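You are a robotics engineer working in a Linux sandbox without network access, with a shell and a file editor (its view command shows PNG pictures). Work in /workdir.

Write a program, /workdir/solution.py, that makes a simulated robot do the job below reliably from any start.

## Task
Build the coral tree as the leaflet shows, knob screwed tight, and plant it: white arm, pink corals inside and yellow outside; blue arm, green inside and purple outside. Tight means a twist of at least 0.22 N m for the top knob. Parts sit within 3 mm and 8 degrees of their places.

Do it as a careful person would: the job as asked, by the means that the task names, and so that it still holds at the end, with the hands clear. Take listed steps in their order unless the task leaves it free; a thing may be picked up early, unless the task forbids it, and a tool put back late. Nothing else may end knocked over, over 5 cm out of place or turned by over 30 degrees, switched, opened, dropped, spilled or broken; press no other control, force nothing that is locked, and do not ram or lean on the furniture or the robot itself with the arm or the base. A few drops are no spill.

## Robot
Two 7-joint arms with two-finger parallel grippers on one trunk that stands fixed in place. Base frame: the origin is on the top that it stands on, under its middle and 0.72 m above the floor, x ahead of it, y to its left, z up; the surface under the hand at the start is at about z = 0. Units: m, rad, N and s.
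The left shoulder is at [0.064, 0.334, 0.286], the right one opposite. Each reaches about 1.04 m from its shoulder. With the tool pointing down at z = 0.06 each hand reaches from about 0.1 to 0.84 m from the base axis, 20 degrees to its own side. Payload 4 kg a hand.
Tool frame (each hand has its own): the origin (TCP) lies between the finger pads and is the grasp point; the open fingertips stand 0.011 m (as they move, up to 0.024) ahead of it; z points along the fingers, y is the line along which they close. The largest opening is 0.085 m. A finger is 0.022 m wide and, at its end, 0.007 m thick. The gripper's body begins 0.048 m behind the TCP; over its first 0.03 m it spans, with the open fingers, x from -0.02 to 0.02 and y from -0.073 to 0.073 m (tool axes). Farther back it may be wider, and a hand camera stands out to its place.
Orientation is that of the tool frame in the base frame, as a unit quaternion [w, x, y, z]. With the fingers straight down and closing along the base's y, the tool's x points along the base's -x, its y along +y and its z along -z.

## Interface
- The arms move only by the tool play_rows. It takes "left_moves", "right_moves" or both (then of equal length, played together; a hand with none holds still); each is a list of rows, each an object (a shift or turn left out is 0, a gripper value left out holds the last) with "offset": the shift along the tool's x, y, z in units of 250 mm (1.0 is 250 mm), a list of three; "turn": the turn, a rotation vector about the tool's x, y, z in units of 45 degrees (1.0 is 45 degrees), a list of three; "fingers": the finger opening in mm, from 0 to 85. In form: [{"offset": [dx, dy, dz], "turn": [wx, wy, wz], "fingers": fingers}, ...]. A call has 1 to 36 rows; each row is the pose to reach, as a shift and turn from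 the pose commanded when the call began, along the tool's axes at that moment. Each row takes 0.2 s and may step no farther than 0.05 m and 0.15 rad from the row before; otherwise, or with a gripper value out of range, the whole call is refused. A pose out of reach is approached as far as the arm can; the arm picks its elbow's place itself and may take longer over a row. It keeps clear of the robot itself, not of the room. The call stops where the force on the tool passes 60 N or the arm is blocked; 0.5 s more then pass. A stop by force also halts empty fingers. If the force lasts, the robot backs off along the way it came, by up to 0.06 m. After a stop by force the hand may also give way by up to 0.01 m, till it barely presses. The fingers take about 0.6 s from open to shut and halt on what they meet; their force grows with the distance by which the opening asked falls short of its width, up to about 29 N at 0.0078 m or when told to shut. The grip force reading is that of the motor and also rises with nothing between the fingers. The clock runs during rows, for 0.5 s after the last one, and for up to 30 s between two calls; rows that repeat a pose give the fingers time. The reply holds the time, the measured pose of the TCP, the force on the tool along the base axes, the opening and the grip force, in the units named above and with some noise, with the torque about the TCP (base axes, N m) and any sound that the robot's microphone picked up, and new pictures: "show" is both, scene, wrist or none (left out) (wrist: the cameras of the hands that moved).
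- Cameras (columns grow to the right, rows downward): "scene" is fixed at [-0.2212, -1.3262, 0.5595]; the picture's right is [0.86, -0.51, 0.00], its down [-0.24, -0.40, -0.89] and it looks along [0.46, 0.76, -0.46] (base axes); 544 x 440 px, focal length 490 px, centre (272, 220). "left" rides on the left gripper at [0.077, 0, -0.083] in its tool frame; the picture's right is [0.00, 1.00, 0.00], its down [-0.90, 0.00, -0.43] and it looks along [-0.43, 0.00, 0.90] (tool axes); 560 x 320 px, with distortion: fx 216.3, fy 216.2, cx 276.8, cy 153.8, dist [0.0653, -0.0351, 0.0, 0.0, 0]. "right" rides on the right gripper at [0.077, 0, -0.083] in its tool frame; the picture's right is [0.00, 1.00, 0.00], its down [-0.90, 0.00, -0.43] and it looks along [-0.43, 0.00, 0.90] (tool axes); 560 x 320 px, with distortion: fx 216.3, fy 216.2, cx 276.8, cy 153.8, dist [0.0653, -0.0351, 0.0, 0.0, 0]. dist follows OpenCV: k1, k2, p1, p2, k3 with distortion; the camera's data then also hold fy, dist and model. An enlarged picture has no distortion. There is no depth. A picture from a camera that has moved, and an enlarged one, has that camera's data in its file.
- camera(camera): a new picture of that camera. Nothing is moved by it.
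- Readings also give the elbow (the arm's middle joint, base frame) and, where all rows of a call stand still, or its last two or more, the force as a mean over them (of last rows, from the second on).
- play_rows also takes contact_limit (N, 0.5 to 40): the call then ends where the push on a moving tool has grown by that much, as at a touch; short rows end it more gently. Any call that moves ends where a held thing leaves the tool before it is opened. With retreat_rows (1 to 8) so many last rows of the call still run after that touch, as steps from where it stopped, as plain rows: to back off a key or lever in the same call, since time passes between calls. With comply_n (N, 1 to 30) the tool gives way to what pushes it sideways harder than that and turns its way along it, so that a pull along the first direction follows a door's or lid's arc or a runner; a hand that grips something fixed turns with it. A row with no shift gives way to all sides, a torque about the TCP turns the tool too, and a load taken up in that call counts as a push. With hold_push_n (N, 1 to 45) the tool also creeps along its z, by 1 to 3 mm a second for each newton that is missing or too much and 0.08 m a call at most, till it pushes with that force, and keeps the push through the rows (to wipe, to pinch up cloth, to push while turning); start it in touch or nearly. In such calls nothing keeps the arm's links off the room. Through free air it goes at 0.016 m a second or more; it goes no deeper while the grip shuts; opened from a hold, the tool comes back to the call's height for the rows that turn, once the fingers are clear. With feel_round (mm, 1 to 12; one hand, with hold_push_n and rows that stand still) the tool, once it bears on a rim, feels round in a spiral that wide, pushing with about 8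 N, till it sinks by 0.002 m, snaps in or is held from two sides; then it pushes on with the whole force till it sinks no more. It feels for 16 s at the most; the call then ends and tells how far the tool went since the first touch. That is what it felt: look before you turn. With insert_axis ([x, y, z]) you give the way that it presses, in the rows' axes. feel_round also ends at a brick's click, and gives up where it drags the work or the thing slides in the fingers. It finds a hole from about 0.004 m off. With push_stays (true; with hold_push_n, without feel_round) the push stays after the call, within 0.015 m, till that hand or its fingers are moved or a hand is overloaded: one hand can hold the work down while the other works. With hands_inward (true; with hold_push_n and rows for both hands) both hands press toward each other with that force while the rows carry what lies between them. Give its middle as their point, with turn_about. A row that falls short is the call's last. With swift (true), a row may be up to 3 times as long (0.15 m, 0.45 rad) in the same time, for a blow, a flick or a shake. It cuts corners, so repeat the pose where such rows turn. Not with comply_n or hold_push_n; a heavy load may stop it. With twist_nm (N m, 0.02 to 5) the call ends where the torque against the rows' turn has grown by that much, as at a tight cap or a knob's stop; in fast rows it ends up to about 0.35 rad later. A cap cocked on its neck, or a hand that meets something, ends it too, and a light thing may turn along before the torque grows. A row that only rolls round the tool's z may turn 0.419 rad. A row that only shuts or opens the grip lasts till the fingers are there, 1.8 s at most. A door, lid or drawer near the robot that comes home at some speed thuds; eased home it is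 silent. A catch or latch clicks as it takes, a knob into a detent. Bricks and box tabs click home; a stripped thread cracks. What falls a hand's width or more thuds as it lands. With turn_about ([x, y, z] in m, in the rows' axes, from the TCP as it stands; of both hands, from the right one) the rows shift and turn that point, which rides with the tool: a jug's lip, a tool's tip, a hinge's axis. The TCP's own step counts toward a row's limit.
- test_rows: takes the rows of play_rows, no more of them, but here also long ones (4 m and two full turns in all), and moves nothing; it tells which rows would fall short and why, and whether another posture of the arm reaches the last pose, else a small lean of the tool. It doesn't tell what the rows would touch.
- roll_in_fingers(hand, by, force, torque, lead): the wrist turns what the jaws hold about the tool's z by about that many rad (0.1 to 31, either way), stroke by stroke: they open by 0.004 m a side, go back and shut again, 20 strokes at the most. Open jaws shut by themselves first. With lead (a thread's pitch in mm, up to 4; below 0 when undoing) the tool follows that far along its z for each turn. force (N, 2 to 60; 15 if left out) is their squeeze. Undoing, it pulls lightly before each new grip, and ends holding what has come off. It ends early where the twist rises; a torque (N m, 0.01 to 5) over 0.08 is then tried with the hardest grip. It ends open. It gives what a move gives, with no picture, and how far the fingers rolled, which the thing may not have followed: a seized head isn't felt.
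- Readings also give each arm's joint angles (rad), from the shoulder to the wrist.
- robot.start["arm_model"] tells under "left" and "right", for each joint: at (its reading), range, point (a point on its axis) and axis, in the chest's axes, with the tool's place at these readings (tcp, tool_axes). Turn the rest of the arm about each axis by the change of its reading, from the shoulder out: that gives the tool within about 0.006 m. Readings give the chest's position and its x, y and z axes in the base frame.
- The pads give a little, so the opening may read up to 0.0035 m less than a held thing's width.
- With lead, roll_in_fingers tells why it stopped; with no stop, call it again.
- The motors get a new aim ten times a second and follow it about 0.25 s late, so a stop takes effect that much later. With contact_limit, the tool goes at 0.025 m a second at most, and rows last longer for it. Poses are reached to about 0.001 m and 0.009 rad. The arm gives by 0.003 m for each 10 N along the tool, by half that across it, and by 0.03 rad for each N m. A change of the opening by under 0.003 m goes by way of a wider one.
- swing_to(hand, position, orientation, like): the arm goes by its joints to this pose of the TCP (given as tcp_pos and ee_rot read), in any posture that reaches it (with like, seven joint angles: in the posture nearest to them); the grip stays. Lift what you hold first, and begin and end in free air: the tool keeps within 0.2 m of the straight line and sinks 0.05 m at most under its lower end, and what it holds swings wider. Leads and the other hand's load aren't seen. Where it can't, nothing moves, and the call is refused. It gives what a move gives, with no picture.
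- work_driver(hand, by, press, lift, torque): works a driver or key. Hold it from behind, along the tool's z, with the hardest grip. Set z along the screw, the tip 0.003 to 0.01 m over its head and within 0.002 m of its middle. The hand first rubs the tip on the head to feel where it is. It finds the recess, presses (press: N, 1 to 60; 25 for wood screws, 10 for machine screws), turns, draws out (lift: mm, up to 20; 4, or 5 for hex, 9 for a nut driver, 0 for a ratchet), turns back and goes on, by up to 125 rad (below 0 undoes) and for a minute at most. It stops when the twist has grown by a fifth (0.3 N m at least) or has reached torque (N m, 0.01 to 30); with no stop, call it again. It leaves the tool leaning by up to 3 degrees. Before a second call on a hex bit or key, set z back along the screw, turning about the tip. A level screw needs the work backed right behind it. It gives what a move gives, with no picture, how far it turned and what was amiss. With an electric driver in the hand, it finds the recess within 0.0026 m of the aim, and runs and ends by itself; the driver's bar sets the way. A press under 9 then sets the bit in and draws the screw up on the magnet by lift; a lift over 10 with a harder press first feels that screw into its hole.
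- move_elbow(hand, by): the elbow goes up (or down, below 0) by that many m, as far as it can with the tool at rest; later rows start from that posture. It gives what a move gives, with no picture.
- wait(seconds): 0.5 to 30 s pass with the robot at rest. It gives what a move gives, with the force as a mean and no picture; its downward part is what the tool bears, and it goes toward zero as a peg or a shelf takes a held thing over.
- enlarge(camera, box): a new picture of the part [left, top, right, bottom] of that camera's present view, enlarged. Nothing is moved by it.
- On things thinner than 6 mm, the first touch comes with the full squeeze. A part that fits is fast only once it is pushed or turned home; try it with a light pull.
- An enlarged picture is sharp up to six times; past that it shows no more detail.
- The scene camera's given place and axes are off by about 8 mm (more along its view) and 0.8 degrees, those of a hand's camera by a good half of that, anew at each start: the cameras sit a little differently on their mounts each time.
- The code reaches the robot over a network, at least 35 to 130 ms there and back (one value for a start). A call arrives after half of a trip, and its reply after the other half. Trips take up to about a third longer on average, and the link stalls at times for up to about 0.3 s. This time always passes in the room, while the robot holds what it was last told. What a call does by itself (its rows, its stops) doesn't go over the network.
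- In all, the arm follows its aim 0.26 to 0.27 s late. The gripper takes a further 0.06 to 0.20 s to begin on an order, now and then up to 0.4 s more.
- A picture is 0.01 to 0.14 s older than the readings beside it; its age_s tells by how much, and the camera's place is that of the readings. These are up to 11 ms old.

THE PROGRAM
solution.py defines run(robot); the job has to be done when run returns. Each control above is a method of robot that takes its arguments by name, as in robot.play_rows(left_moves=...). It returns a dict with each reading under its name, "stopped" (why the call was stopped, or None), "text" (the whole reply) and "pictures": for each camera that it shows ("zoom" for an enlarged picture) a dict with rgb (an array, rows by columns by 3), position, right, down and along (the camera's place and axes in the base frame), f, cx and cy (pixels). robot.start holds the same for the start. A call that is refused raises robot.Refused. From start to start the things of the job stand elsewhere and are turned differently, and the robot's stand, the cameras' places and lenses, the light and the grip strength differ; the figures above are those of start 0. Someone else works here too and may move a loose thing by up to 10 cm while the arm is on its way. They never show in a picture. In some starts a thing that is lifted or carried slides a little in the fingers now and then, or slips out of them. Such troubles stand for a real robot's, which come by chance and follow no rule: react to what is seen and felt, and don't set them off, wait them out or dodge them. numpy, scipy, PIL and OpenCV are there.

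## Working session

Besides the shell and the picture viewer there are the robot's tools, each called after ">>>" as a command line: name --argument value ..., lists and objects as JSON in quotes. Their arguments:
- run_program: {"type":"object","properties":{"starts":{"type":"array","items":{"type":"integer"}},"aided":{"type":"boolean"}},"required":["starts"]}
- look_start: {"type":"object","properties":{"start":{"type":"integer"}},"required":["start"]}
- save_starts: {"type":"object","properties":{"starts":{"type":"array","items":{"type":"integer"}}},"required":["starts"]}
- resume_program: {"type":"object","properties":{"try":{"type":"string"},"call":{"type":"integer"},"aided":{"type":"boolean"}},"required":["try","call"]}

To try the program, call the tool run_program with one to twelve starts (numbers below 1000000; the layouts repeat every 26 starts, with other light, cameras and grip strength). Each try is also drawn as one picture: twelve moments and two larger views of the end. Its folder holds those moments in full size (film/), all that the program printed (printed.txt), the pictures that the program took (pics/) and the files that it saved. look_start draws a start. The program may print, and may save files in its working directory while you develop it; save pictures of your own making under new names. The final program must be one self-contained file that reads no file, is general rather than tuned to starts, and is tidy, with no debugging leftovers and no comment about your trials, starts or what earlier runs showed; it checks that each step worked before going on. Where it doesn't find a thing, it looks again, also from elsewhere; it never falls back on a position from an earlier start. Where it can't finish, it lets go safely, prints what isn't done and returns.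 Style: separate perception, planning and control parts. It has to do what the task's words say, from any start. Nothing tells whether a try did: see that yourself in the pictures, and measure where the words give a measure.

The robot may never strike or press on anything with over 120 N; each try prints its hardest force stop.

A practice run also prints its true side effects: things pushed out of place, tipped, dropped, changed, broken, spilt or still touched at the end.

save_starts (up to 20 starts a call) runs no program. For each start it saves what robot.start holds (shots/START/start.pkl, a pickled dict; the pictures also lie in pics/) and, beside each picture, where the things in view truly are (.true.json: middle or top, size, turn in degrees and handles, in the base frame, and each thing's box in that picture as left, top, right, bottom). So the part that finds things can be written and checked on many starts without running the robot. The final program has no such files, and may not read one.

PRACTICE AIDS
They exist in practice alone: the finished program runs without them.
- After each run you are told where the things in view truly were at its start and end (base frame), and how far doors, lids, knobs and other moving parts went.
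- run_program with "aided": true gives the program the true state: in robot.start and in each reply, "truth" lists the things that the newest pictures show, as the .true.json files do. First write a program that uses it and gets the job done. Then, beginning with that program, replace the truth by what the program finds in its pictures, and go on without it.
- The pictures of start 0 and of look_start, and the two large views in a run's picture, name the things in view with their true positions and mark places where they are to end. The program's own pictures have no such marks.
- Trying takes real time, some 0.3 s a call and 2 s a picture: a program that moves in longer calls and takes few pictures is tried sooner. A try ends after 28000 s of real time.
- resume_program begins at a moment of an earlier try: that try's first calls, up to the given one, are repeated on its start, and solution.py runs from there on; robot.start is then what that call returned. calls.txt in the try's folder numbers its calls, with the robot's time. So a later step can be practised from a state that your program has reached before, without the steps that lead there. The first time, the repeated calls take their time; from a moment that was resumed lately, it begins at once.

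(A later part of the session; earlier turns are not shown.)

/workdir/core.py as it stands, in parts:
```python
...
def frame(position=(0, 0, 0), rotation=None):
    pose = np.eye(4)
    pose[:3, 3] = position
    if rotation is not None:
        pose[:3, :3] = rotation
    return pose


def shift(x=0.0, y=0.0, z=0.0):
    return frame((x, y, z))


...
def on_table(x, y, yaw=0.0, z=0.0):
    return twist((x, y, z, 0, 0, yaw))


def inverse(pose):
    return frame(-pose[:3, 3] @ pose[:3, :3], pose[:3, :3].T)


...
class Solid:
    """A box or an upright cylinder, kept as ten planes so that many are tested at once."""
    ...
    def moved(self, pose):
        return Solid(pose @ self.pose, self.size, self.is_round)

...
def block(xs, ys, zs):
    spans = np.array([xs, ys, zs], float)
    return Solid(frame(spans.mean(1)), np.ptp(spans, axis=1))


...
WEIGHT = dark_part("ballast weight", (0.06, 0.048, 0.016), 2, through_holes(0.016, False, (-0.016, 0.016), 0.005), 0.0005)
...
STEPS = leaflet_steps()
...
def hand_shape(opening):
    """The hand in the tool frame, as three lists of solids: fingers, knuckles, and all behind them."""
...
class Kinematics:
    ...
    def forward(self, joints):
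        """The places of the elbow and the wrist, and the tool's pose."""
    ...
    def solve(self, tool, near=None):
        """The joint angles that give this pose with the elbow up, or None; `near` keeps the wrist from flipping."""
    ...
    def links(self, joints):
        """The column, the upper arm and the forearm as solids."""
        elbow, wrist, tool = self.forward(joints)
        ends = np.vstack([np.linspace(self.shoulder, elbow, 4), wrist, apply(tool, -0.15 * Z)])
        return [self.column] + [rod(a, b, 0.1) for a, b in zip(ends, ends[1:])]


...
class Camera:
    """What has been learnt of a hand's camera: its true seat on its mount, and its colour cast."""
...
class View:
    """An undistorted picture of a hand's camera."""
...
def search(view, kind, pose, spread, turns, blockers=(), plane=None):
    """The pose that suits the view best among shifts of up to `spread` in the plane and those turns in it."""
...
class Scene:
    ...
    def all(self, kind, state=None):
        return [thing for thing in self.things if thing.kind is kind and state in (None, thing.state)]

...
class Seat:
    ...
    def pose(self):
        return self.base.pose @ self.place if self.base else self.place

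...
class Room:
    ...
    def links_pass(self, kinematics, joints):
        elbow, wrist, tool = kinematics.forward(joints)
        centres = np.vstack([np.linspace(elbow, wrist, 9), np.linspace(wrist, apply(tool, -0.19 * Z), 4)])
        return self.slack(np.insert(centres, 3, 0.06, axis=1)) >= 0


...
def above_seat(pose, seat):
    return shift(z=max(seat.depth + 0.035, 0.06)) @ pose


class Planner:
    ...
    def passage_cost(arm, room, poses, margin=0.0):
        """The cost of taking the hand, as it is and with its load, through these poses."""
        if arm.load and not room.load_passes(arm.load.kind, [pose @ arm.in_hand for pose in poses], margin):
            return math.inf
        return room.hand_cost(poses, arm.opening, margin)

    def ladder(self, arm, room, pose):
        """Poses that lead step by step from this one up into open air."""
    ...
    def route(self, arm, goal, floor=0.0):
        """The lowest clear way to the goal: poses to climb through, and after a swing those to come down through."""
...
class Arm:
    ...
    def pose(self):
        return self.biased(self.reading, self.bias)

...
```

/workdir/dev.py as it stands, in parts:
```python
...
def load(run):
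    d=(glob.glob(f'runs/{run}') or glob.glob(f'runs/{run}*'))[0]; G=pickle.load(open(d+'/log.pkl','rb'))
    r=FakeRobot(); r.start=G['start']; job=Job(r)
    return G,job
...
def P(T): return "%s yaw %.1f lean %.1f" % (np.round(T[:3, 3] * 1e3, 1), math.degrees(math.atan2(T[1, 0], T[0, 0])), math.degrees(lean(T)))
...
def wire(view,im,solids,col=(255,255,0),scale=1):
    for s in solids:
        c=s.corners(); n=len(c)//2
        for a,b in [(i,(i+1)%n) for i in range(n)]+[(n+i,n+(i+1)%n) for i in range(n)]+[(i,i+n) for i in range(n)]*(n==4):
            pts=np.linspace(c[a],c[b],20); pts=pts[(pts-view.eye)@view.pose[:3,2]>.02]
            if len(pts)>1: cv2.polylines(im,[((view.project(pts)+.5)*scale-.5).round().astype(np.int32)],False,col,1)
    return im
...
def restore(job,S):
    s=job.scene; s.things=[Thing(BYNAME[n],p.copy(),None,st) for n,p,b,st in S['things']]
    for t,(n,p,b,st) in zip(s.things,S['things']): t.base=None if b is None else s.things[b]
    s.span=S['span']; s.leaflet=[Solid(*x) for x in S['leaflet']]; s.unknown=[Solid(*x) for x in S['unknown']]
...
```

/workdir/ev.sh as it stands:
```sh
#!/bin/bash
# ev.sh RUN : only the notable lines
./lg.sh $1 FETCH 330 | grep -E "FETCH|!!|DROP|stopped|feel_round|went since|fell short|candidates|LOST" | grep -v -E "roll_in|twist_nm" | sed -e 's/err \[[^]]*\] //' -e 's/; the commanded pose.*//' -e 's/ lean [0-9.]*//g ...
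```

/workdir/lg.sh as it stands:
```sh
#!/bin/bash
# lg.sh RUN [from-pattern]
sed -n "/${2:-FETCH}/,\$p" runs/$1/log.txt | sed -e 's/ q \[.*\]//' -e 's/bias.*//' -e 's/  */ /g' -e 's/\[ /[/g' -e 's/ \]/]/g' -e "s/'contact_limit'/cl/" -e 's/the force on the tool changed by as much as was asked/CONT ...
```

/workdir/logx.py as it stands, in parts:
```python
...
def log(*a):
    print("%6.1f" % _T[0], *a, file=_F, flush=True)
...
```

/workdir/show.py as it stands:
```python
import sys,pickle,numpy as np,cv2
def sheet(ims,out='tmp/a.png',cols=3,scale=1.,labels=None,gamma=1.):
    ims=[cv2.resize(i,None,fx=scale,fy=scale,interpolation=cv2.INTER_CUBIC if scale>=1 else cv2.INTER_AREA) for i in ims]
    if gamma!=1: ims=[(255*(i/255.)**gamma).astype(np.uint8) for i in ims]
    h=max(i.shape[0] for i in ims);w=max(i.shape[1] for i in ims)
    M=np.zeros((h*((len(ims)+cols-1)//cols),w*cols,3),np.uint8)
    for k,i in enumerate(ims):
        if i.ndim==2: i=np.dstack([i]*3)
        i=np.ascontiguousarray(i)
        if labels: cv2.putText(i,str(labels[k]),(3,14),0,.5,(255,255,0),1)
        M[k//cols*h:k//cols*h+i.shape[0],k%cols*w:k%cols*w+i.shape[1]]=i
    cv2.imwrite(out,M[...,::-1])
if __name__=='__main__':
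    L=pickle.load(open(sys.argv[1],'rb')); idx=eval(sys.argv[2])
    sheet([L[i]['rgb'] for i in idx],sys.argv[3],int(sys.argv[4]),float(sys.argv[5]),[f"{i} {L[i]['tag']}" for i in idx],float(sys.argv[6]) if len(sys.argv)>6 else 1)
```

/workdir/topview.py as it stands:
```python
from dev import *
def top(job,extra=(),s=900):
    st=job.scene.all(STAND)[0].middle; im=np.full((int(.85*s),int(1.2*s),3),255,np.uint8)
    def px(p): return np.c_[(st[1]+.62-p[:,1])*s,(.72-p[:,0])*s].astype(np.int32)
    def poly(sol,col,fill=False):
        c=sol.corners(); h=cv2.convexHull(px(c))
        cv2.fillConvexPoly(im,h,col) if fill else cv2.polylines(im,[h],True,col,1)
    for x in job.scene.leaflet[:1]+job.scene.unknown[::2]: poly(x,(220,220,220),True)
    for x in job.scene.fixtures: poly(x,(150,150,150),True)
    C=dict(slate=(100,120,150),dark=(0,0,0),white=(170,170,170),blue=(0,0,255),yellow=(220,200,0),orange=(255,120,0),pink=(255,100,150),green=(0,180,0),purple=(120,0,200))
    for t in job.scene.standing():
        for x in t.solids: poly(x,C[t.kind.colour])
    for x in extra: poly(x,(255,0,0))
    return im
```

View /workdir/tmp/a.png

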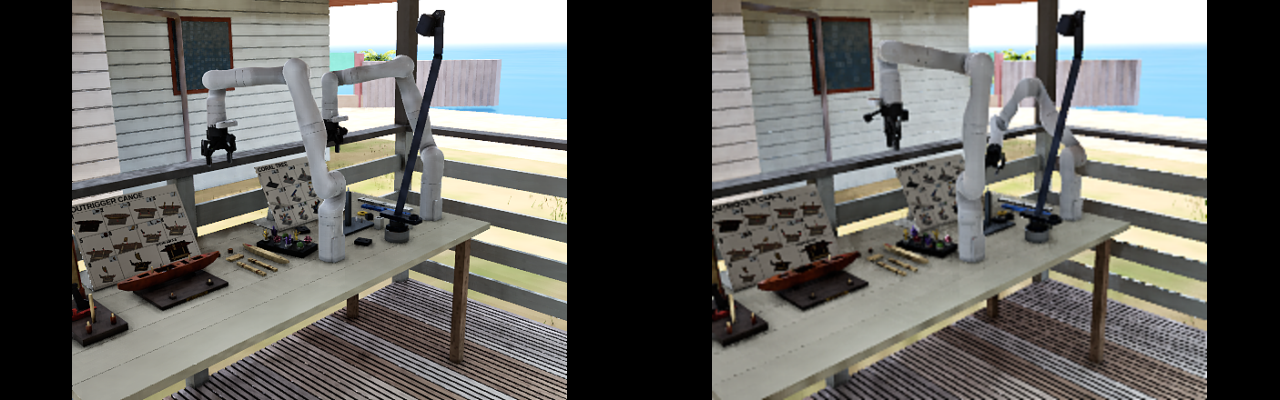

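View /workdir/tmp/b.png

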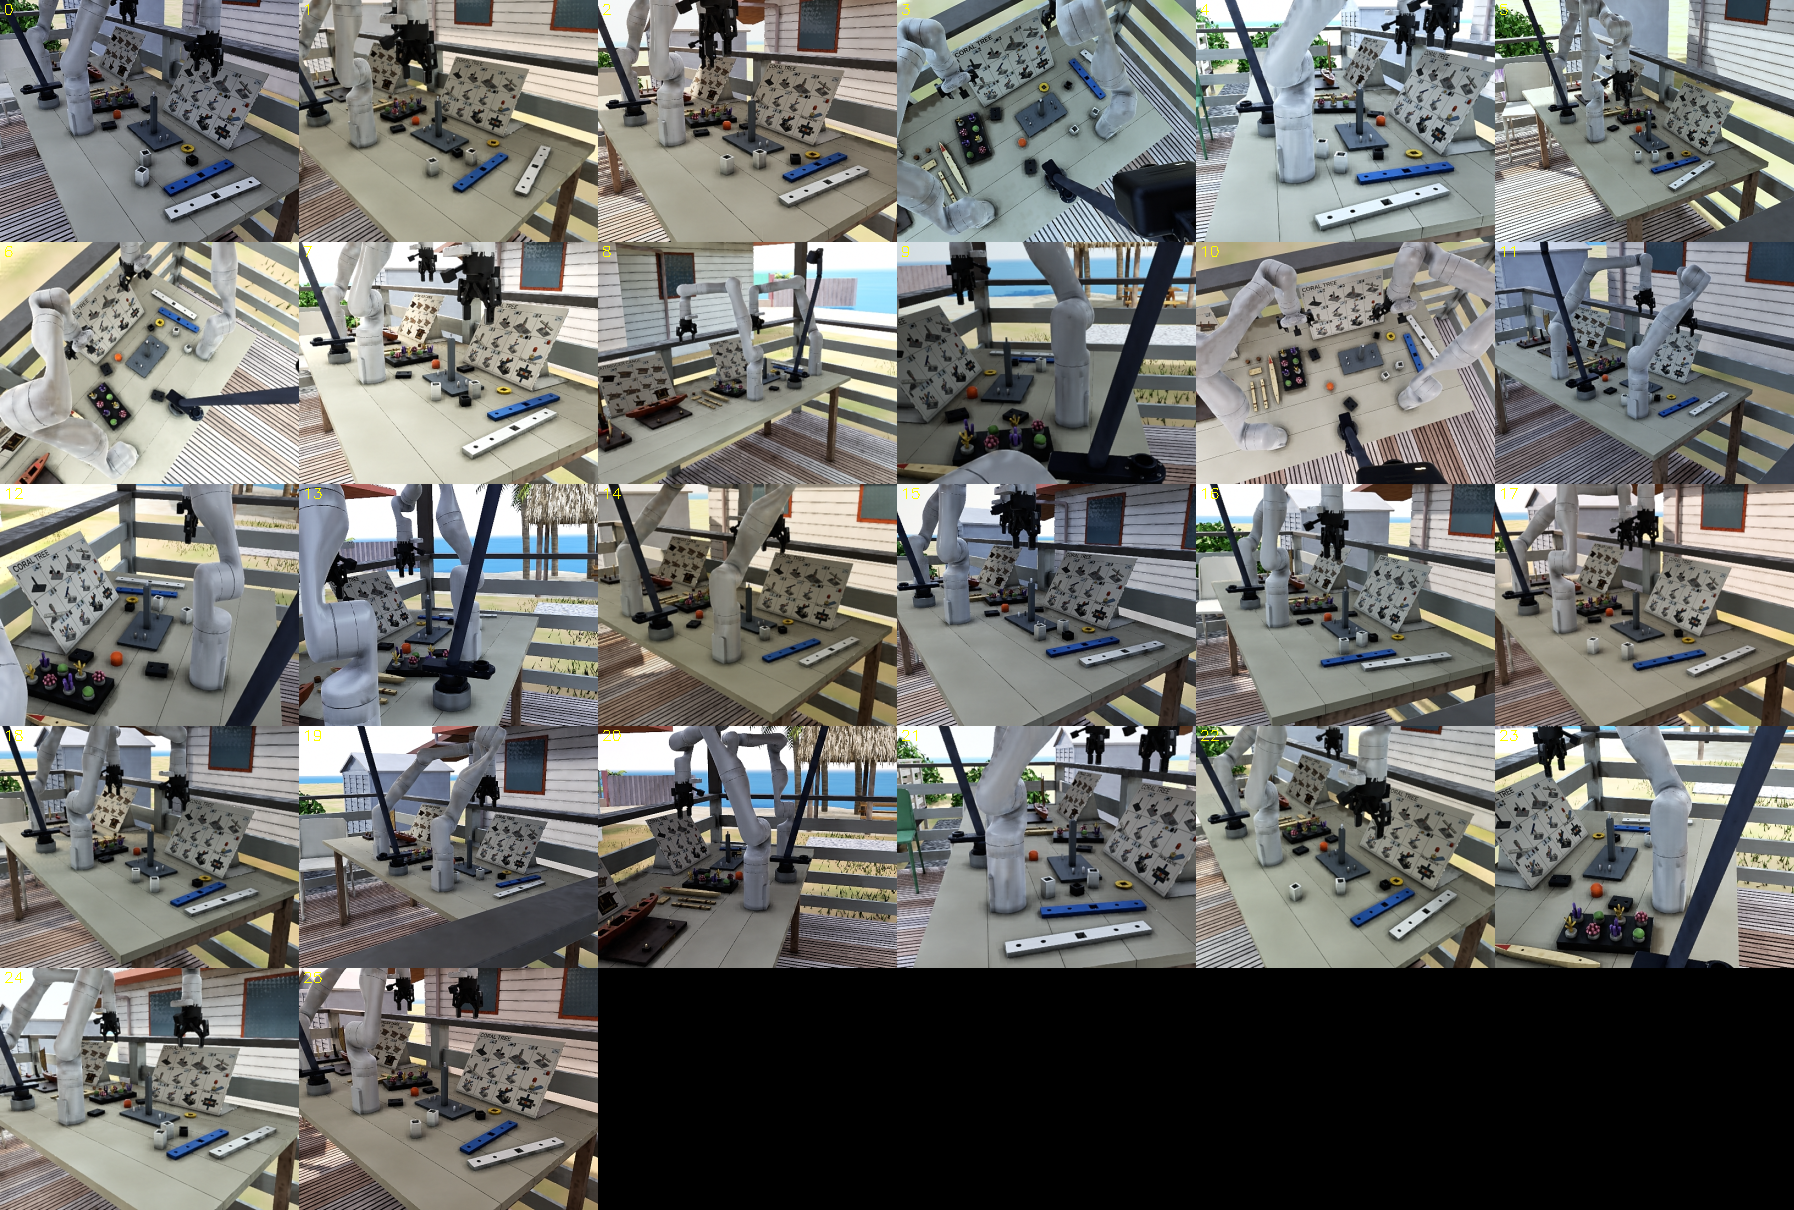

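```bash
cd /workdir && cat > t15.py <<'E'
from dev import *
ims=[]
for n,fx in ((8,None),(3,None),(4,None),(0,None),(13,None),(22,None)):
    s=pickle.load(open(f'shots/{n}/start.pkl','rb')); S=pickle.load(open(f'scenes/{n}.pkl','rb'))
    back=Solid(*S['leaflet'][1]); foot=back.pose@shift(-(1+.1595)/2,0,-.15); print(n,P(foot),'stand',S['things'][0][1][:2,3])
    p=s['pictures']['scene']; v=View(p,Camera(),np.eye(4),[])
    im=v.raw.copy(); wire(v,im,[Solid(*S['leaflet'][0])])
    wire(v,im,[block((.17,.27),(-.7,1),(.2,.23)).moved(foot)],(255,0,0)); ims.append(im)
sheet(ims,'tmp/a.png',3,1)
E
python t15.py
```

```text
8 [420.5  48.4   0. ] yaw 0.0 lean 0.0 stand [0.24 0.03]
3 [ 474.7 -147.1    0. ] yaw 0.0 lean 0.0 stand [ 0.29 -0.12]
4 [ 475.5 -135.1    0. ] yaw 0.0 lean 0.0 stand [ 0.29 -0.12]
0 [ 450.2 -555.8    0. ] yaw 0.0 lean 0.0 stand [ 0.29 -0.52]
13 [ 465.4 -508.4    0. ] yaw -2.0 lean 0.0 stand [ 0.29 -0.52]
22 [ 457.9 -626.2    0. ] yaw 2.0 lean 0.0 stand [ 0.29 -0.52]
```

View /workdir/tmp/a.png

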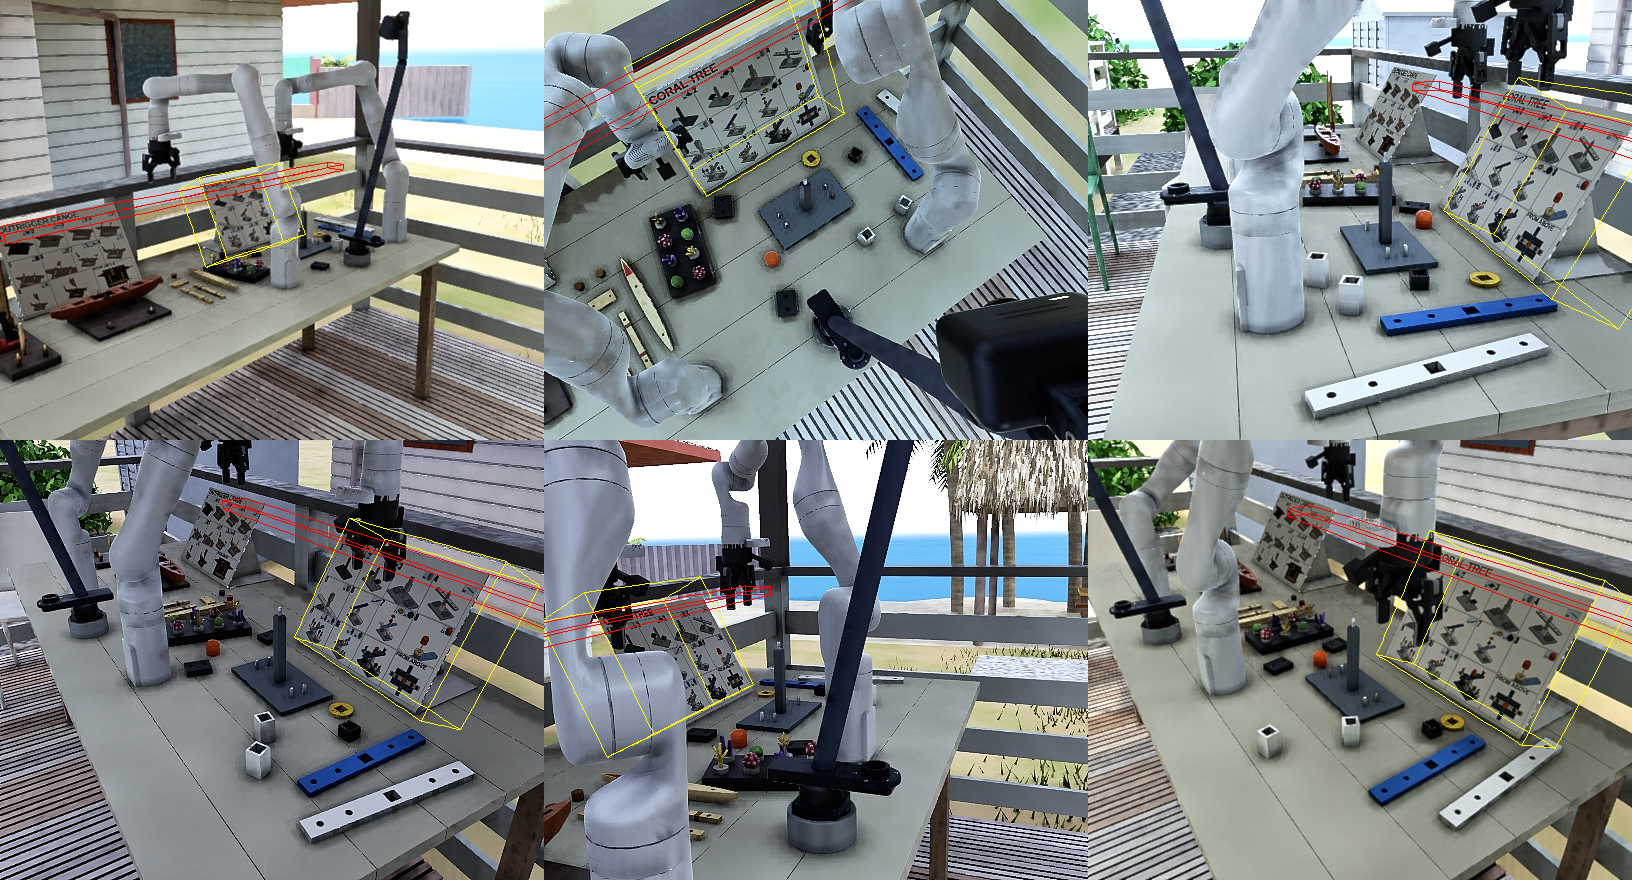

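```bash
cd /workdir && cat > t15.py <<'E'
from dev import *
ims=[]
for n in (8,3,4,0,13,19):
    s=pickle.load(open(f'shots/{n}/start.pkl','rb')); S=pickle.load(open(f'scenes/{n}.pkl','rb'))
    st=frame(S['things'][0][1][:3,3])
    p=s['pictures']['scene']; v=View(p,Camera(),np.eye(4),[])
    im=v.raw.copy()
    wire(v,im,[block((.40,.49),(-.85,1),(.29,.32)).moved(st),block((-.6,.49),(-.94,-.85),(.29,.32)).moved(st)],(255,0,0)); 
    wire(v,im,[block((-.43,.35),(-.47,1),(-.001,0)).moved(st)],(0,255,0)); ims.append(im)
sheet(ims,'tmp/a.png',3,1)
E
python t15.py
```

```text
(no output)
```

View /workdir/tmp/a.png

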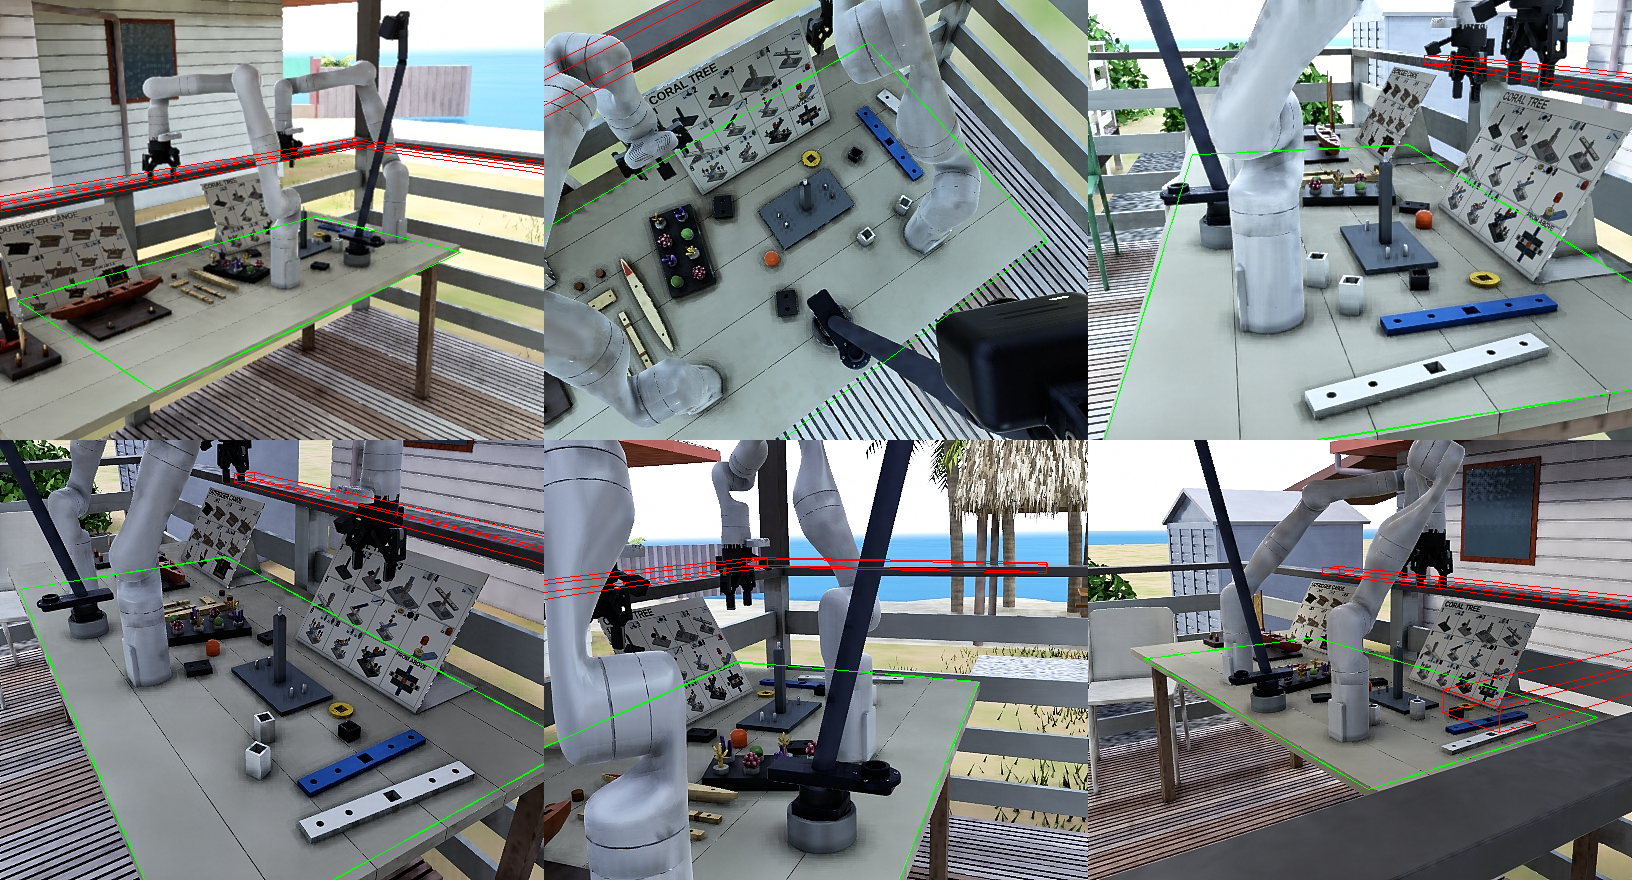

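```bash
cd /workdir && ./lg.sh 020_start8 " 511.3 FETCH" 230 | head -42; echo; ./ev.sh 020_start5 220; grep -n -B6 "no clear way" runs/020_start5/log.txt | cut -c1-260; grep -i -E "refus" runs/020_start{5,8}/calls.txt | cut -c1-500
```

```text
 511.3 FETCH long collar right tilt 48 off -0 gap 11 cost 2.62 (pick 0.18) from [360. 287.2 0.] yaw -60.0 lean 0.0 to [240.5 30.8 74.] yaw 90.0 lean 0.0
 512.4 text: ['hardest press of base, trunk or arm so far: 68 N', 'stops so far: 4']
 512.4 play 1 #226 r [361.4 286.1 127.5] yaw 120.0 lean 167.8 err [0.6 0.5 -0.5] F [-0.3 0.5 0.1] M [0. 0. -0.02] op 51.5 
 522.2 text: ['hardest press of base, trunk or arm so far: 68 N', 'stops so far: 4']
 522.2 swing #227 r [353.1 283.2 165.8] yaw 29.8 lean 131.7 err [0.5 0.3 -0.2] F [0.2 -0.4 -0.7] M [-0.02 0.01 -0.04] op 51.5 
 523.4 text: ['hardest press of base, trunk or arm so far: 68 N', 'stops so far: 4']
 523.4 play 3 #228 r [352.9 283.2 127.] yaw 29.8 lean 131.8 err [0.3 0.3 1.] F [-0.1 -0.3 -0.2] M [0.02 0.03 0.02] op 51.5 
 523.4 pic 42 carry_out/_fetch/fetch 
 523.4 seen long collar sight q 0.92 sight 1.00 col 1.00 d [-0.04 0.09 0.] tool [0.01 -0.1 0.01] rot [-0. 0. 0.]
 524.5 text: ['hardest press of base, trunk or arm so far: 68 N', 'stops so far: 4']
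 524.5 play 2 #230 r [352.6 283. 126.2] yaw 29.8 lean 131.7 err [-0. 0. 0.2] F [-0.7 0.9 -0.5] M [-0.02 -0.03 0.] op 51.5 
 528.5 text: ['hardest press of base, trunk or arm so far: 68 N', 'stops so far: 4']
 528.5 play 17 {cl: 5} #231 r [352.4 282.8 45.6] yaw 29.8 lean 131.8 err [-0.2 -0.2 -0.4] F [0.3 -0.2 -0.5] M [0.01 0. 0.] op 51.5 
 528.5 pic 43 carry_out/_fetch/fetch 
 528.5 seen long collar is_at_hand q 0.93 sight 0.94 col 0.95 d [0.02 -0.38 0.] tool [-0.11 0.34 -0.13] rot [0.31 -0. -0.27]
 529.9 text: ['hardest press of base, trunk or arm so far: 68 N', 'stops so far: 4']
 529.9 play 1 #233 r [352.7 282.6 45.5] yaw 29.8 lean 131.8 err [-0.4 -0.3 -0.6] F [0.1 0.1 -0.2] M [0. 0.01 0.01] op 30.2 
 531.1 text: ['hardest press of base, trunk or arm so far: 68 N', 'stops so far: 4']
 531.1 play 3 #234 r [353. 283.5 66.4] yaw 29.9 lean 132.1 err [0.3 0.5 0.4] F [-0.5 0.5 -0.3] M [-0.05 0.01 0.] op 30.2 
 532.3 text: ['hardest press of base, trunk or arm so far: 68 N', 'stops so far: 4']
 532.3 play 3 #235 r [352.7 283. 124.1] yaw 29.9 lean 132.1 err [0. -0. -1.9] F [0.6 0.2 -0.3] M [-0.01 0.02 0.02] op 30.2 
 533.4 text: ['hardest press of base, trunk or arm so far: 68 N', 'stops so far: 4']
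 533.4 play 2 #236 r [354.2 282.9 164.8] yaw 29.9 lean 132.1 err [1.5 -0.1 0.7] F [-0.2 -0.3 -0.1] M [-0.05 0.03 0.] op 30.2 
 533.4 swing #236 r [354.2 282.9 164.8] yaw 29.9 lean 132.1 err [1.5 -0.1 0.7] F [-0.2 -0.3 -0.1] M [-0.05 0.03 0.] op 30.2 yaw 180.0 lean 131.8
 534.9 text: ['hardest press of base, trunk or arm so far: 68 N', 'stops so far: 4']
 534.9 play 3 #237 r [356.5 282.6 205.5] yaw 29.9 lean 132.1 err [2.3 -0.3 0.7] F [-0.1 0. -0.2] M [0.03 0. -0.02] op 30.2 
 534.9 swing #237 r [356.5 282.6 205.5] yaw 29.9 lean 132.1 err [2.3 -0.3 0.7] F [-0.1 0. -0.2] M [0.03 0. -0.02] op 30.2 yaw 180.0 lean 131.8
 536.7 text: ['hardest press of base, trunk or arm so far: 68 N', 'stops so far: 4']
 536.7 play 5 #238 r [357.1 283.8 326.9] yaw 29.9 lean 132.1 err [0.6 1.2 1.4] F [-0.5 0.9 0.3] M [-0.03 0.01 -0.01] op 30.2 
 536.7 swing #238 r [357.1 283.8 326.9] yaw 29.9 lean 132.1 err [0.6 1.2 1.4] F [-0.5 0.9 0.3] M [-0.03 0.01 -0.01] op 30.2 yaw 180.0 lean 131.8
 538.3 text: ['hardest press of base, trunk or arm so far: 68 N', 'stops so far: 4']
 538.3 play 4 #239 r [356. 285.1 407.2] yaw 29.9 lean 132.1 err [-1.1 1.3 0.3] F [0. 1.1 -0.7] M [-0.02 0.05 -0.02] op 30.2 
 538.3 swing #239 r [356. 285.1 407.2] yaw 29.9 lean 132.1 err [-1.1 1.3 0.3] F [0. 1.1 -0.7] M [-0.02 0.05 -0.02] op 30.2 yaw 180.0 lean 131.8
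 538.3 !! deliver Mishap('there is no clear way for the arm')
 542.3 text: ['hardest press of base, trunk or arm so far: 68 N', 'stops so far: 4']
 542.3 swing #240 r [451.7 -305.8 257.8] yaw -60.0 lean 131.6 err [-0. -0.4 0.3] F [-0.2 -0.3 -0.4] M [-0.02 -0.01 0.] op 30.2 
 543.7 text: ['hardest press of base, trunk or arm so far: 68 N', 'stops so far: 4']
 543.7 play 4 #241 r [452.2 -307.2 136.8] yaw -59.9 lean 131.7 err [0.5 -1.8 -0.7] F [0.8 -0.2 -0.8] M [0.01 0.01 0.01] op 30.2 
 544.9 text: ['hardest press of base, trunk or arm so far: 68 N', 'stops so far: 4']
 544.9 play 3 #242 r [477.5 -307.2 105.1] yaw -60.1 lean 131.6 err [1.8 -1.8 -0.4] F [0. -0.9 -0.4] M [0. -0.02 0.01] op 30.2 
 544.9 pic 44 set_aside/deliver/check_aim 
 546.0 text: ['hardest press of base, trunk or arm so far: 68 N', 'stops so far: 4']

 52.2 FETCH ballast weight right tilt -12 off 0 gap 11 from [406.4 -347.2 0.] yaw 166.6 to [289.9 -591.6 12.] yaw 179.9
 98.7 FETCH ballast weight left tilt -22 off 0 gap 11 from [193.7 -262.8 0.] yaw 18.2 to [288.7 -447.9 12.] yaw 0.4
 157.0 !! deliver Mishap('there is no clear way for the arm')
 177.4 FETCH ballast weight left tilt -22 off 0 gap 11 from [380. -311.2 0.] yaw 105.0 to [288.7 -447.9 12.] yaw 0.4
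 201.1 !! deliver Mishap('there is no clear way for the arm')
 218.3 FETCH ballast weight left tilt 30 off 0 gap 11 from [380. -311.2 0.] yaw 105.0 to [288.7 -447.9 12.] yaw 0.4
 260.4 FETCH long collar right tilt -48 off -8 gap 11 from [213.9 -710.1 0.] yaw 71.3 to [290.6 -518.5 12.] yaw 88.8
 316.9 FETCH top knob right tilt 12 off -0 gap 11 from [310.6 -367.9 0.] yaw 32.7 to [380. -331.2 0.] yaw 30.0
 363.5 FETCH white arm right tilt -22 off 35 gap 11 from [295.8 -910.6 0.] yaw 16.2 to [290.5 -519.5 62.] yaw -89.9
 379.8 LOST white arm
 379.8 DROP #166 r [330.4 -901.8 106.9] yaw 16.0 F [-0.2 -0.3 0.2] M [-0.04 -0.03 0.01] op 25.4 None
 379.8 !! play Mishap('the white arm has slipped out of the fingers')
 379.8 !! fetch Mishap('the white arm has slipped out of the fingers')
 380.8 play 5 #167 r [325.8 -897.4 93.2] yaw 16.6 F [-1.2 0.9 -6.2] M [-0.1 0.21 0.04] op 0.1 stopped in row 2 (right hand): the held thing left the tool
 380.8 !! build Mishap('stopped in row 2 (right hand): the held thing left the tool
 382.7 play 6 #168 r [326.5 -897.3 269.9] yaw 16.5 F [-0.8 0.2 0.6] M [0.03 -0.03 -0.01] op 0.1 the arm fell short
66- 152.7   play 16 {'contact_limit': 5} #51 l [ 193.2 -260.    22.7] yaw 107.4 lean 157.9 err [-0.4 -0.1 -0.6] F [ 0.   0.4 -0.4] M [-0.06 -0.02  0.02] op 82.3 q [ 1.31  0.84 -0.09  1.71  0.44  0.23  2.64] 
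67- 152.7   pic 16 carry_out/_fetch/fetch bias [ 0.44 -0.1  -0.39  0.85 -1.27  1.15]
68- 152.7     seen ballast weight is_at_hand q 0.77 sight 1.00 col 0.87 d [-1.62  0.03  0.  ] tool [ 0.47 -1.54 -0.19] rot [0.22 0.   0.55]
69- 154.5   play 1  #53 l [ 192.1 -260.7   22.6] yaw 107.5 lean 158.0 err [-1.  -0.8 -0.5] F [-0.5  0.6 -0.4] M [ 0.04 -0.06  0.01] op 60.5 q [ 1.31  0.84 -0.1   1.7   0.44  0.24  2.64] 
70- 155.8   play 4  #54 l [ 193.8 -259.3   43.6] yaw 107.5 lean 158.0 err [0.3 0.6 0.3] F [ 0.2 -0.3 -4.4] M [0.02 0.02 0.  ] op 60.5 q [ 1.28  0.8  -0.13  1.7   0.44  0.29  2.65] 
71- 157.0   play 3  #55 l [ 192.9 -260.4  103.3] yaw 107.5 lean 158.0 err [-0.6 -0.5 -0. ] F [ 0.   0.3 -4.8] M [0.02 0.02 0.01] op 60.5 q [ 1.24  0.7  -0.2   1.66  0.39  0.43  2.72] 
72: 157.0 !! deliver Mishap('there is no clear way for the arm')
--
112- 197.3   play 3  #81 l [ 378.  -261.5  246.5] yaw -165.5 lean 158.2 err [ 0.4  0.7 -0.5] F [-0.6  0.  -4.4] M [ 0.01  0.02 -0.02] op 60.4 q [ 1.25  0.94 -0.01  0.63  0.38  1.55  1.64] 
113- 198.3   play 2  #82 l [ 377.8 -262.2  289.2] yaw -165.5 lean 158.2 err [0.2 0.  2.2] F [ 1.  -0.2 -4.1] M [ 0.02  0.   -0.02] op 60.4 q [ 1.25  0.95 -0.01  0.46  0.38  1.69  1.69] 
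114- 199.3   play 2  #83 l [ 377.6 -238.   319.6] yaw -165.5 lean 158.2 err [0.  0.2 0.6] F [-0.2  0.7 -4.8] M [0.02 0.07 0.  ] op 60.4 q [ 1.23  0.87 -0.01  0.55  0.39  1.69  1.7 ] 
115- 199.3   swing #83 l [ 377.6 -238.   319.6] yaw -165.5 lean 158.2 err [0.  0.2 0.6] F [-0.2  0.7 -4.8] M [0.02 0.07 0.  ] op 60.4 q [ 1.23  0.87 -0.01  0.55  0.39  1.69  1.7 ] !! REFUSED [ 288.7 -371.5  309.9] yaw 90.4 lean 158.2
116- 201.1   play 5  #84 l [ 379.8 -166.7  415.1] yaw -165.5 lean 158.2 err [ 2.2 -0.7 -0.5] F [-0.3 -0.2 -3.1] M [ 0.    0.04 -0.02] op 60.4 q [ 1.19  0.68 -0.02  0.6   0.4   1.8   1.79] 
117- 201.1   swing #84 l [ 379.8 -166.7  415.1] yaw -165.5 lean 158.2 err [ 2.2 -0.7 -0.5] F [-0.3 -0.2 -3.1] M [ 0.    0.04 -0.02] op 60.4 q [ 1.19  0.68 -0.02  0.6   0.4   1.8   1.79] !! REFUSED [ 288.7 -323.5  413.9] yaw 90.4 lean 158.2
118: 201.1 !! deliver Mishap('there is no clear way for the arm')
```

```bash
cd /workdir && grep -h REFUSED runs/0{18,20}_*/log.txt | sed -e 's/err.*op//' | cut -c1-260; cat > t16.py <<'E'
from topview import *
import re
for run in sorted(glob.glob('runs/01[5-9]_*')+glob.glob('runs/02*')):
    lines=[l for l in open(run+'/log.txt') if 'REFUSED' in l]
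    if not lines: continue
    G,job=load(run[5:])
    for l in lines:
        arm=job.arms[' l [' in l]
        q=np.array(re.search(r' q \[(.*?)\]',l).group(1).split(),float); print(run,arm.side,q,l.split('REFUSED')[1].strip())
print(job.arms[0].kinematics.low,job.arms[0].kinematics.high)
E
python t16.py; grep -h " swing " runs/020_start8/log.txt | sed -e 's/err.*op//' | sed -n '38,52p'; grep -h " swing " runs/020_start5/log.txt | sed -e 's/err.*op//' | sed -n '12,28p'
```

```text
 192.2   swing #77 l [ 378.  -310.3  102.1] yaw -165.5 lean 158.3  60.4 q [1.27 1.19 0.01 0.55 0.38 1.4  1.56] !! REFUSED [ 288.7 -443.5  133.9] yaw 90.4 lean 158.2
 195.9   swing #80 l [ 377.6 -286.2  215. ] yaw -165.5 lean 158.2  60.4 q [ 1.26  1.04 -0.    0.52  0.38  1.56  1.63] !! REFUSED [ 288.7 -419.5  205.9] yaw 90.4 lean 158.2
 199.3   swing #83 l [ 377.6 -238.   319.6] yaw -165.5 lean 158.2  60.4 q [ 1.23  0.87 -0.01  0.55  0.39  1.69  1.7 ] !! REFUSED [ 288.7 -371.5  309.9] yaw 90.4 lean 158.2
 201.1   swing #84 l [ 379.8 -166.7  415.1] yaw -165.5 lean 158.2  60.4 q [ 1.19  0.68 -0.02  0.6   0.4   1.8   1.79] !! REFUSED [ 288.7 -323.5  413.9] yaw 90.4 lean 158.2
 533.4   swing #236 r [354.2 282.9 164.8] yaw 29.9 lean 132.1  30.2 q [ 1.38  0.74  0.    1.61  1.34  0.61 -1.95] !! REFUSED [225.1  30.8 337.5] yaw 180.0 lean 131.8
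 534.9   swing #237 r [356.5 282.6 205.5] yaw 29.9 lean 132.1  30.2 q [ 1.35  0.68 -0.04  1.58  1.24  0.66 -1.8 ] !! REFUSED [225.1  30.8 337.5] yaw 180.0 lean 131.8
 536.7   swing #238 r [357.1 283.8 326.9] yaw 29.9 lean 132.1  30.2 q [ 1.27  0.55 -0.17  1.39  0.99  0.86 -1.42] !! REFUSED [249.1  30.8 305.5] yaw 180.0 lean 131.8
 538.3   swing #239 r [356.  285.1 407.2] yaw 29.9 lean 132.1  30.2 q [ 1.25  0.5  -0.22  1.2   0.88  1.02 -1.21] !! REFUSED [177.1  30.8 401.5] yaw 180.0 lean 131.8
 573.3   swing #263 r [ 476.6 -304.5  164.4] yaw -59.7 lean 132.0  29.9 q [ 0.67  0.55  0.04  2.08  1.06  0.98 -2.51] !! REFUSED [248.4  30.8 306.1] yaw 180.0 lean 132.0
 574.7   swing #264 r [ 477.8 -305.7  203.2] yaw -59.7 lean 132.0  29.9 q [ 0.65  0.46  0.03  2.04  1.01  1.05 -2.38] !! REFUSED [248.4  30.8 306.1] yaw 180.0 lean 132.0
 576.3   swing #265 r [ 476.4 -304.8  321.8] yaw -59.7 lean 132.0  29.9 q [ 0.64  0.26  0.01  1.87  0.88  1.28 -2.06] !! REFUSED [248.4  30.8 306.1] yaw 180.0 lean 132.0
 577.8   swing #266 r [ 474.2 -304.7  403. ] yaw -59.7 lean 132.0  29.9 q [ 0.64  0.17  0.    1.69  0.84  1.46 -1.86] !! REFUSED [161.2  30.8 418.1] yaw 180.0 lean 132.0
 536.7   swing #238 r [357.1 283.8 326.9] yaw 29.9 lean 132.1  30.2 q [ 1.27  0.55 -0.17  1.39  0.99  0.86 -1.42] !! REFUSED [249.1  30.8 305.5] yaw 180.0 lean 131.8
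 538.3   swing #239 r [356.  285.1 407.2] yaw 29.9 lean 132.1  30.2 q [ 1.25  0.5  -0.22  1.2   0.88  1.02 -1.21] !! REFUSED [177.1  30.8 401.5] yaw 180.0 lean 131.8
 542.3   swing #240 r [ 451.7 -305.8  257.8] yaw -60.0 lean 131.6  30.2 q [ 0.7   0.32  0.03  2.03  0.92  1.17 -2.27] 
 558.0   swing #251 r [ 462.7 -282.7  192.8] yaw -60.2 lean 155.0  41.9 q [ 0.44  0.34  0.01  1.97  0.57  0.88 -1.87] 
 562.0   swing #254 r [ 476.3 -304.9  166. ] yaw -59.8 lean 132.0  51.9 q [ 0.66  0.55  0.04  2.07  1.06  0.99 -2.5 ] 
 573.3   swing #263 r [ 476.6 -304.5  164.4] yaw -59.7 lean 132.0  29.9 q [ 0.67  0.55  0.04  2.08  1.06  0.98 -2.51] !! REFUSED [248.4  30.8 306.1] yaw 180.0 lean 132.0
 574.7   swing #264 r [ 477.8 -305.7  203.2] yaw -59.7 lean 132.0  29.9 q [ 0.65  0.46  0.03  2.04  1.01  1.05 -2.38] !! REFUSED [248.4  30.8 306.1] yaw 180.0 lean 132.0
 576.3   swing #265 r [ 476.4 -304.8  321.8] yaw -59.7 lean 132.0  29.9 q [ 0.64  0.26  0.01  1.87  0.88  1.28 -2.06] !! REFUSED [248.4  30.8 306.1] yaw 180.0 lean 132.0
 577.8   swing #266 r [ 474.2 -304.7  403. ] yaw -59.7 lean 132.0  29.9 q [ 0.64  0.17  0.    1.69  0.84  1.46 -1.86] !! REFUSED [161.2  30.8 418.1] yaw 180.0 lean 132.0
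 581.0   swing #267 r [ 451.7 -306.   137.7] yaw -59.6 lean 132.0  29.9 q [ 0.7   0.59  0.03  2.16  1.11  0.94 -2.65] 
 595.2   swing #277 r [ 462.8 -282.5  192.9] yaw -60.1 lean 155.0  42.0 q [ 0.43  0.34 -0.01  1.96  0.58  0.89 -1.87] 
 605.1   swing #280 r [ 474.4 -305.   205.7] yaw 119.9 lean 132.0  52.0 q [ 0.62  0.46 -0.02  2.04  1.01  1.07  0.75] 
 622.4   swing #290 r [249.2  30.7 307. ] yaw -0.1 lean 132.2  29.9 q [ 0.7   0.66 -0.02  1.25 -0.52  1.88 -0.71] 
 649.8   swing #301 r [275.4  30.4 327.1] yaw 179.8 lean 155.0  41.9 q [ 0.81  0.47  0.01  1.28 -0.32  1.71  2.35] 
 659.1   swing #304 r [ 305.9 -269.   107. ] yaw 5.0 lean 168.0  57.9 q [ 0.2   0.37  0.    2.22 -0.04  0.76 -0.08] 
 122.6   swing #41 l [ 354.  -192.2  353.3] yaw -0.2 lean 155.1  85.4 q [ 1.27  0.58  0.02  0.99  0.4   1.43 -1.28] 
 127.3   swing #43 l [ 389.  -199.1  174.3] yaw 90.0 lean 174.9  85.4 q [ 1.05  0.93  0.04  0.82  0.01  1.47 -2.6 ] 
 141.0   swing #45 l [ 419.1 -175.   303.6] yaw -149.8 lean 155.2  85.4 q [ 0.73  0.92 -0.08  0.53 -0.37  1.8   1.77] 
 147.8   swing #48 l [ 192.4 -259.3  103.1] yaw 108.3 lean 157.9  82.3 q [ 1.34  0.69 -0.05  1.67  0.17  0.41  2.88] 
 164.1   swing #57 l [ 377.  -312.3   82.3] yaw -165.1 lean 158.2  60.1 q [ 1.27  1.21 -0.01  0.56  0.4   1.37  1.53] 
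 176.2   swing #65 l [ 397.8 -280.5  198.9] yaw -119.8 lean 155.0  72.7 q [ 0.88  0.91 -0.01  0.88 -0.43  1.22  1.32] 
 181.9   swing #69 l [ 377.  -312.2  143.3] yaw -165.0 lean 158.2  82.7 q [1.28 1.18 0.02 0.43 0.36 1.52 1.59] 
 192.2   swing #77 l [ 378.  -310.3  102.1] yaw -165.5 lean 158.3  60.4 q [1.27 1.19 0.01 0.55 0.38 1.4  1.56] !! REFUSED [ 288.7 -443.5  133.9] yaw 90.4 lean 158.2
 195.9   swing #80 l [ 377.6 -286.2  215. ] yaw -165.5 lean 158.2  60.4 q [ 1.26  1.04 -0.    0.52  0.38  1.56  1.63] !! REFUSED [ 288.7 -419.5  205.9] yaw 90.4 lean 158.2
 199.3   swing #83 l [ 377.6 -238.   319.6] yaw -165.5 lean 158.2  60.4 q [ 1.23  0.87 -0.01  0.55  0.39  1.69  1.7 ] !! REFUSED [ 288.7 -371.5  309.9] yaw 90.4 lean 158.2
 201.1   swing #84 l [ 379.8 -166.7  415.1] yaw -165.5 lean 158.2  60.4 q [ 1.19  0.68 -0.02  0.6   0.4   1.8   1.79] !! REFUSED [ 288.7 -323.5  413.9] yaw 90.4 lean 158.2
 204.2   swing #85 l [ 375.7 -312.3   83. ] yaw -165.1 lean 158.3  60.4 q [ 1.27  1.22 -0.02  0.56  0.41  1.38  1.52] 
 217.1   swing #93 l [ 397.  -280.7  198.6] yaw -120.0 lean 155.0  72.9 q [ 0.89  0.91  0.01  0.87 -0.44  1.23  1.33] 
 229.4   swing #97 l [ 375.5 -312.2  103.2] yaw 14.7 lean 150.0  82.0 q [ 1.34  1.22  0.04  0.54  0.49  1.42 -1.67] 
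 248.5   swing #105 l [ 288.8 -442.3  135.9] yaw -89.4 lean 150.3  60.1 q [ 1.21  1.03 -0.02  0.85 -0.22  0.78  0.46] 
 272.5   swing #118 l [178.3 583.5 449.8] yaw 65.2 lean 179.9  72.7 q [-1.07 -0.07  0.07  1.47  0.01  1.75 -0.  ] 
 276.2   swing #119 r [ 211.3 -718.   126. ] yaw -108.7 lean 132.0  51.6 q [-1.44  1.    0.02  1.19 -0.35  1.74 -0.36] Traceback (most recent call last):
  File "/workdir/t16.py", line 4, in <module>
    lines=[l for l in open(run+'/log.txt') if 'REFUSED' in l]
                      ~~~~^^^^^^^^^^^^^^^^
FileNotFoundError: [Errno 2] No such file or directory: 'runs/019_start10/log.txt'
```

```bash
cd /workdir && cat > t16.py <<'E'
from topview import *
G,job=load('020_start5'); restore(job,[s for n,s in G['events'] if n<=55][-1])
arm=job.arms[1]; pl=job.planner; th=job.scene.all(WEIGHT,'loose')[0]; k=arm.kinematics
g=k.forward(np.array([1.31,.84,-.1,1.7,.44,.24,2.64]))[2]; g[:3,3]=(.1921,-.2607,.0226)
arm.joints=np.array([1.24,.7,-.2,1.66,.39,.43,2.72]); arm.reading=shift(z=.08)@g; arm.opening=.0605
arm.load=th; arm.in_hand=inverse(g)@th.pose; th.state='held'
seat=pl.seat(STEPS[1]); goal=above_seat(on_table(.2887,-.4479,.007,.012)@inverse(arm.in_hand),seat)
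room=pl.room(arm)
lad=[pl.ladder(arm,room,p) for p in (arm.pose,goal)]
for l in lad:
    for r in l: print(P(r),k.solve(r),pl.passage_cost(arm,room,[r],.018),room.links_pass(k,k.solve(r)))
    print()
print(pl.route(arm,goal))
cv2.imwrite('tmp/b.png',top(job,[s.moved(T) for T in (arm.pose,goal) for g in hand_shape(.06) for s in g]+k.links(k.solve(goal)))[...,::-1])
E
python t16.py
```

```text
[ 192.1 -260.7  102.6] yaw 107.3 lean 157.9 [1.37 0.69 0.   1.67 0.07 0.4  2.99] inf True
[ 192.1 -236.7  134.6] yaw 107.3 lean 157.9 [1.35 0.59 0.   1.73 0.06 0.44 3.01] 0.0481190701801684 True
[ 175.1 -219.7  166.6] yaw 107.3 lean 157.9 [1.38 0.51 0.   1.76 0.07 0.5  2.97] 0.048119288095586424 True
[ 175.1 -219.7  206.6] yaw 107.3 lean 157.9 [1.38 0.45 0.   1.7  0.06 0.61 2.98] 0.048119288095586424 True
[ 175.1 -219.7  246.6] yaw 107.3 lean 157.9 [1.38 0.4  0.   1.63 0.05 0.73 2.99] 0.048119288095586424 True
[ 175.1 -219.7  286.6] yaw 107.3 lean 157.9 [1.38 0.36 0.   1.55 0.05 0.84 3.  ] 0.048119288095586424 True
[ 175.1 -219.7  326.6] yaw 107.3 lean 157.9 [1.38 0.34 0.   1.46 0.04 0.96 3.01] 0.048119288095586424 True
[ 175.1 -219.7  366.6] yaw 107.3 lean 157.9 [1.38 0.32 0.   1.35 0.04 1.09 3.02] 0.048119288095586424 True
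[ 175.1 -219.7  406.6] yaw 107.3 lean 157.9 [1.38 0.32 0.   1.23 0.04 1.21 3.02] 0.048119288095586424 True
[ 158.2 -202.8  438.6] yaw 107.3 lean 157.9 [1.42 0.27 0.   1.19 0.05 1.3  2.99] 0.0 True
[ 134.2 -202.8  470.6] yaw 107.3 lean 157.9 [1.47 0.28 0.   1.08 0.07 1.41 2.94] 0.011049764791585221 True

[ 287.9 -445.4   94.6] yaw 89.6 lean 157.9 [ 1.23  1.19  0.    0.58 -0.16  1.02 -2.74] 0.0 True
[ 287.9 -445.4  134.6] yaw 89.6 lean 157.9 [ 1.23  1.16  0.    0.52 -0.15  1.11 -2.75] 0.0 True
[ 287.9 -421.4  166.6] yaw 89.6 lean 157.9 [ 1.22  1.05  0.    0.66 -0.16  1.08 -2.73] 0.0 True
[ 287.9 -421.4  206.6] yaw 89.6 lean 157.9 [ 1.22  1.03  0.    0.56 -0.15  1.19 -2.75] 0.0 True
[ 287.9 -421.4  246.6] yaw 89.6 lean 157.9 [ 1.22  1.04  0.    0.42 -0.14  1.33 -2.77] 0.0 True
[ 287.9 -397.4  278.6] yaw 89.6 lean 157.9 [ 1.21  0.94  0.    0.52 -0.15  1.32 -2.76] 0.0 True
[ 287.9 -373.4  310.6] yaw 89.6 lean 157.9 [ 1.2   0.86  0.    0.59 -0.15  1.33 -2.75] 0.0 True
[ 287.9 -349.4  342.6] yaw 89.6 lean 157.9 [ 1.18  0.79  0.    0.64 -0.16  1.37 -2.74] 0.0 True
[ 287.9 -349.4  382.6] yaw 89.6 lean 157.9 [ 1.18  0.83  0.    0.42 -0.15  1.54 -2.77] 0.0 True
[ 287.9 -325.4  414.6] yaw 89.6 lean 157.9 [ 1.17  0.77  0.    0.43 -0.16  1.59 -2.76] 0.0 True
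[ 270.9 -308.4  446.6] yaw 89.6 lean 157.9 [ 1.18  0.73  0.    0.41 -0.15  1.65 -2.78] 0.0 True

None
```

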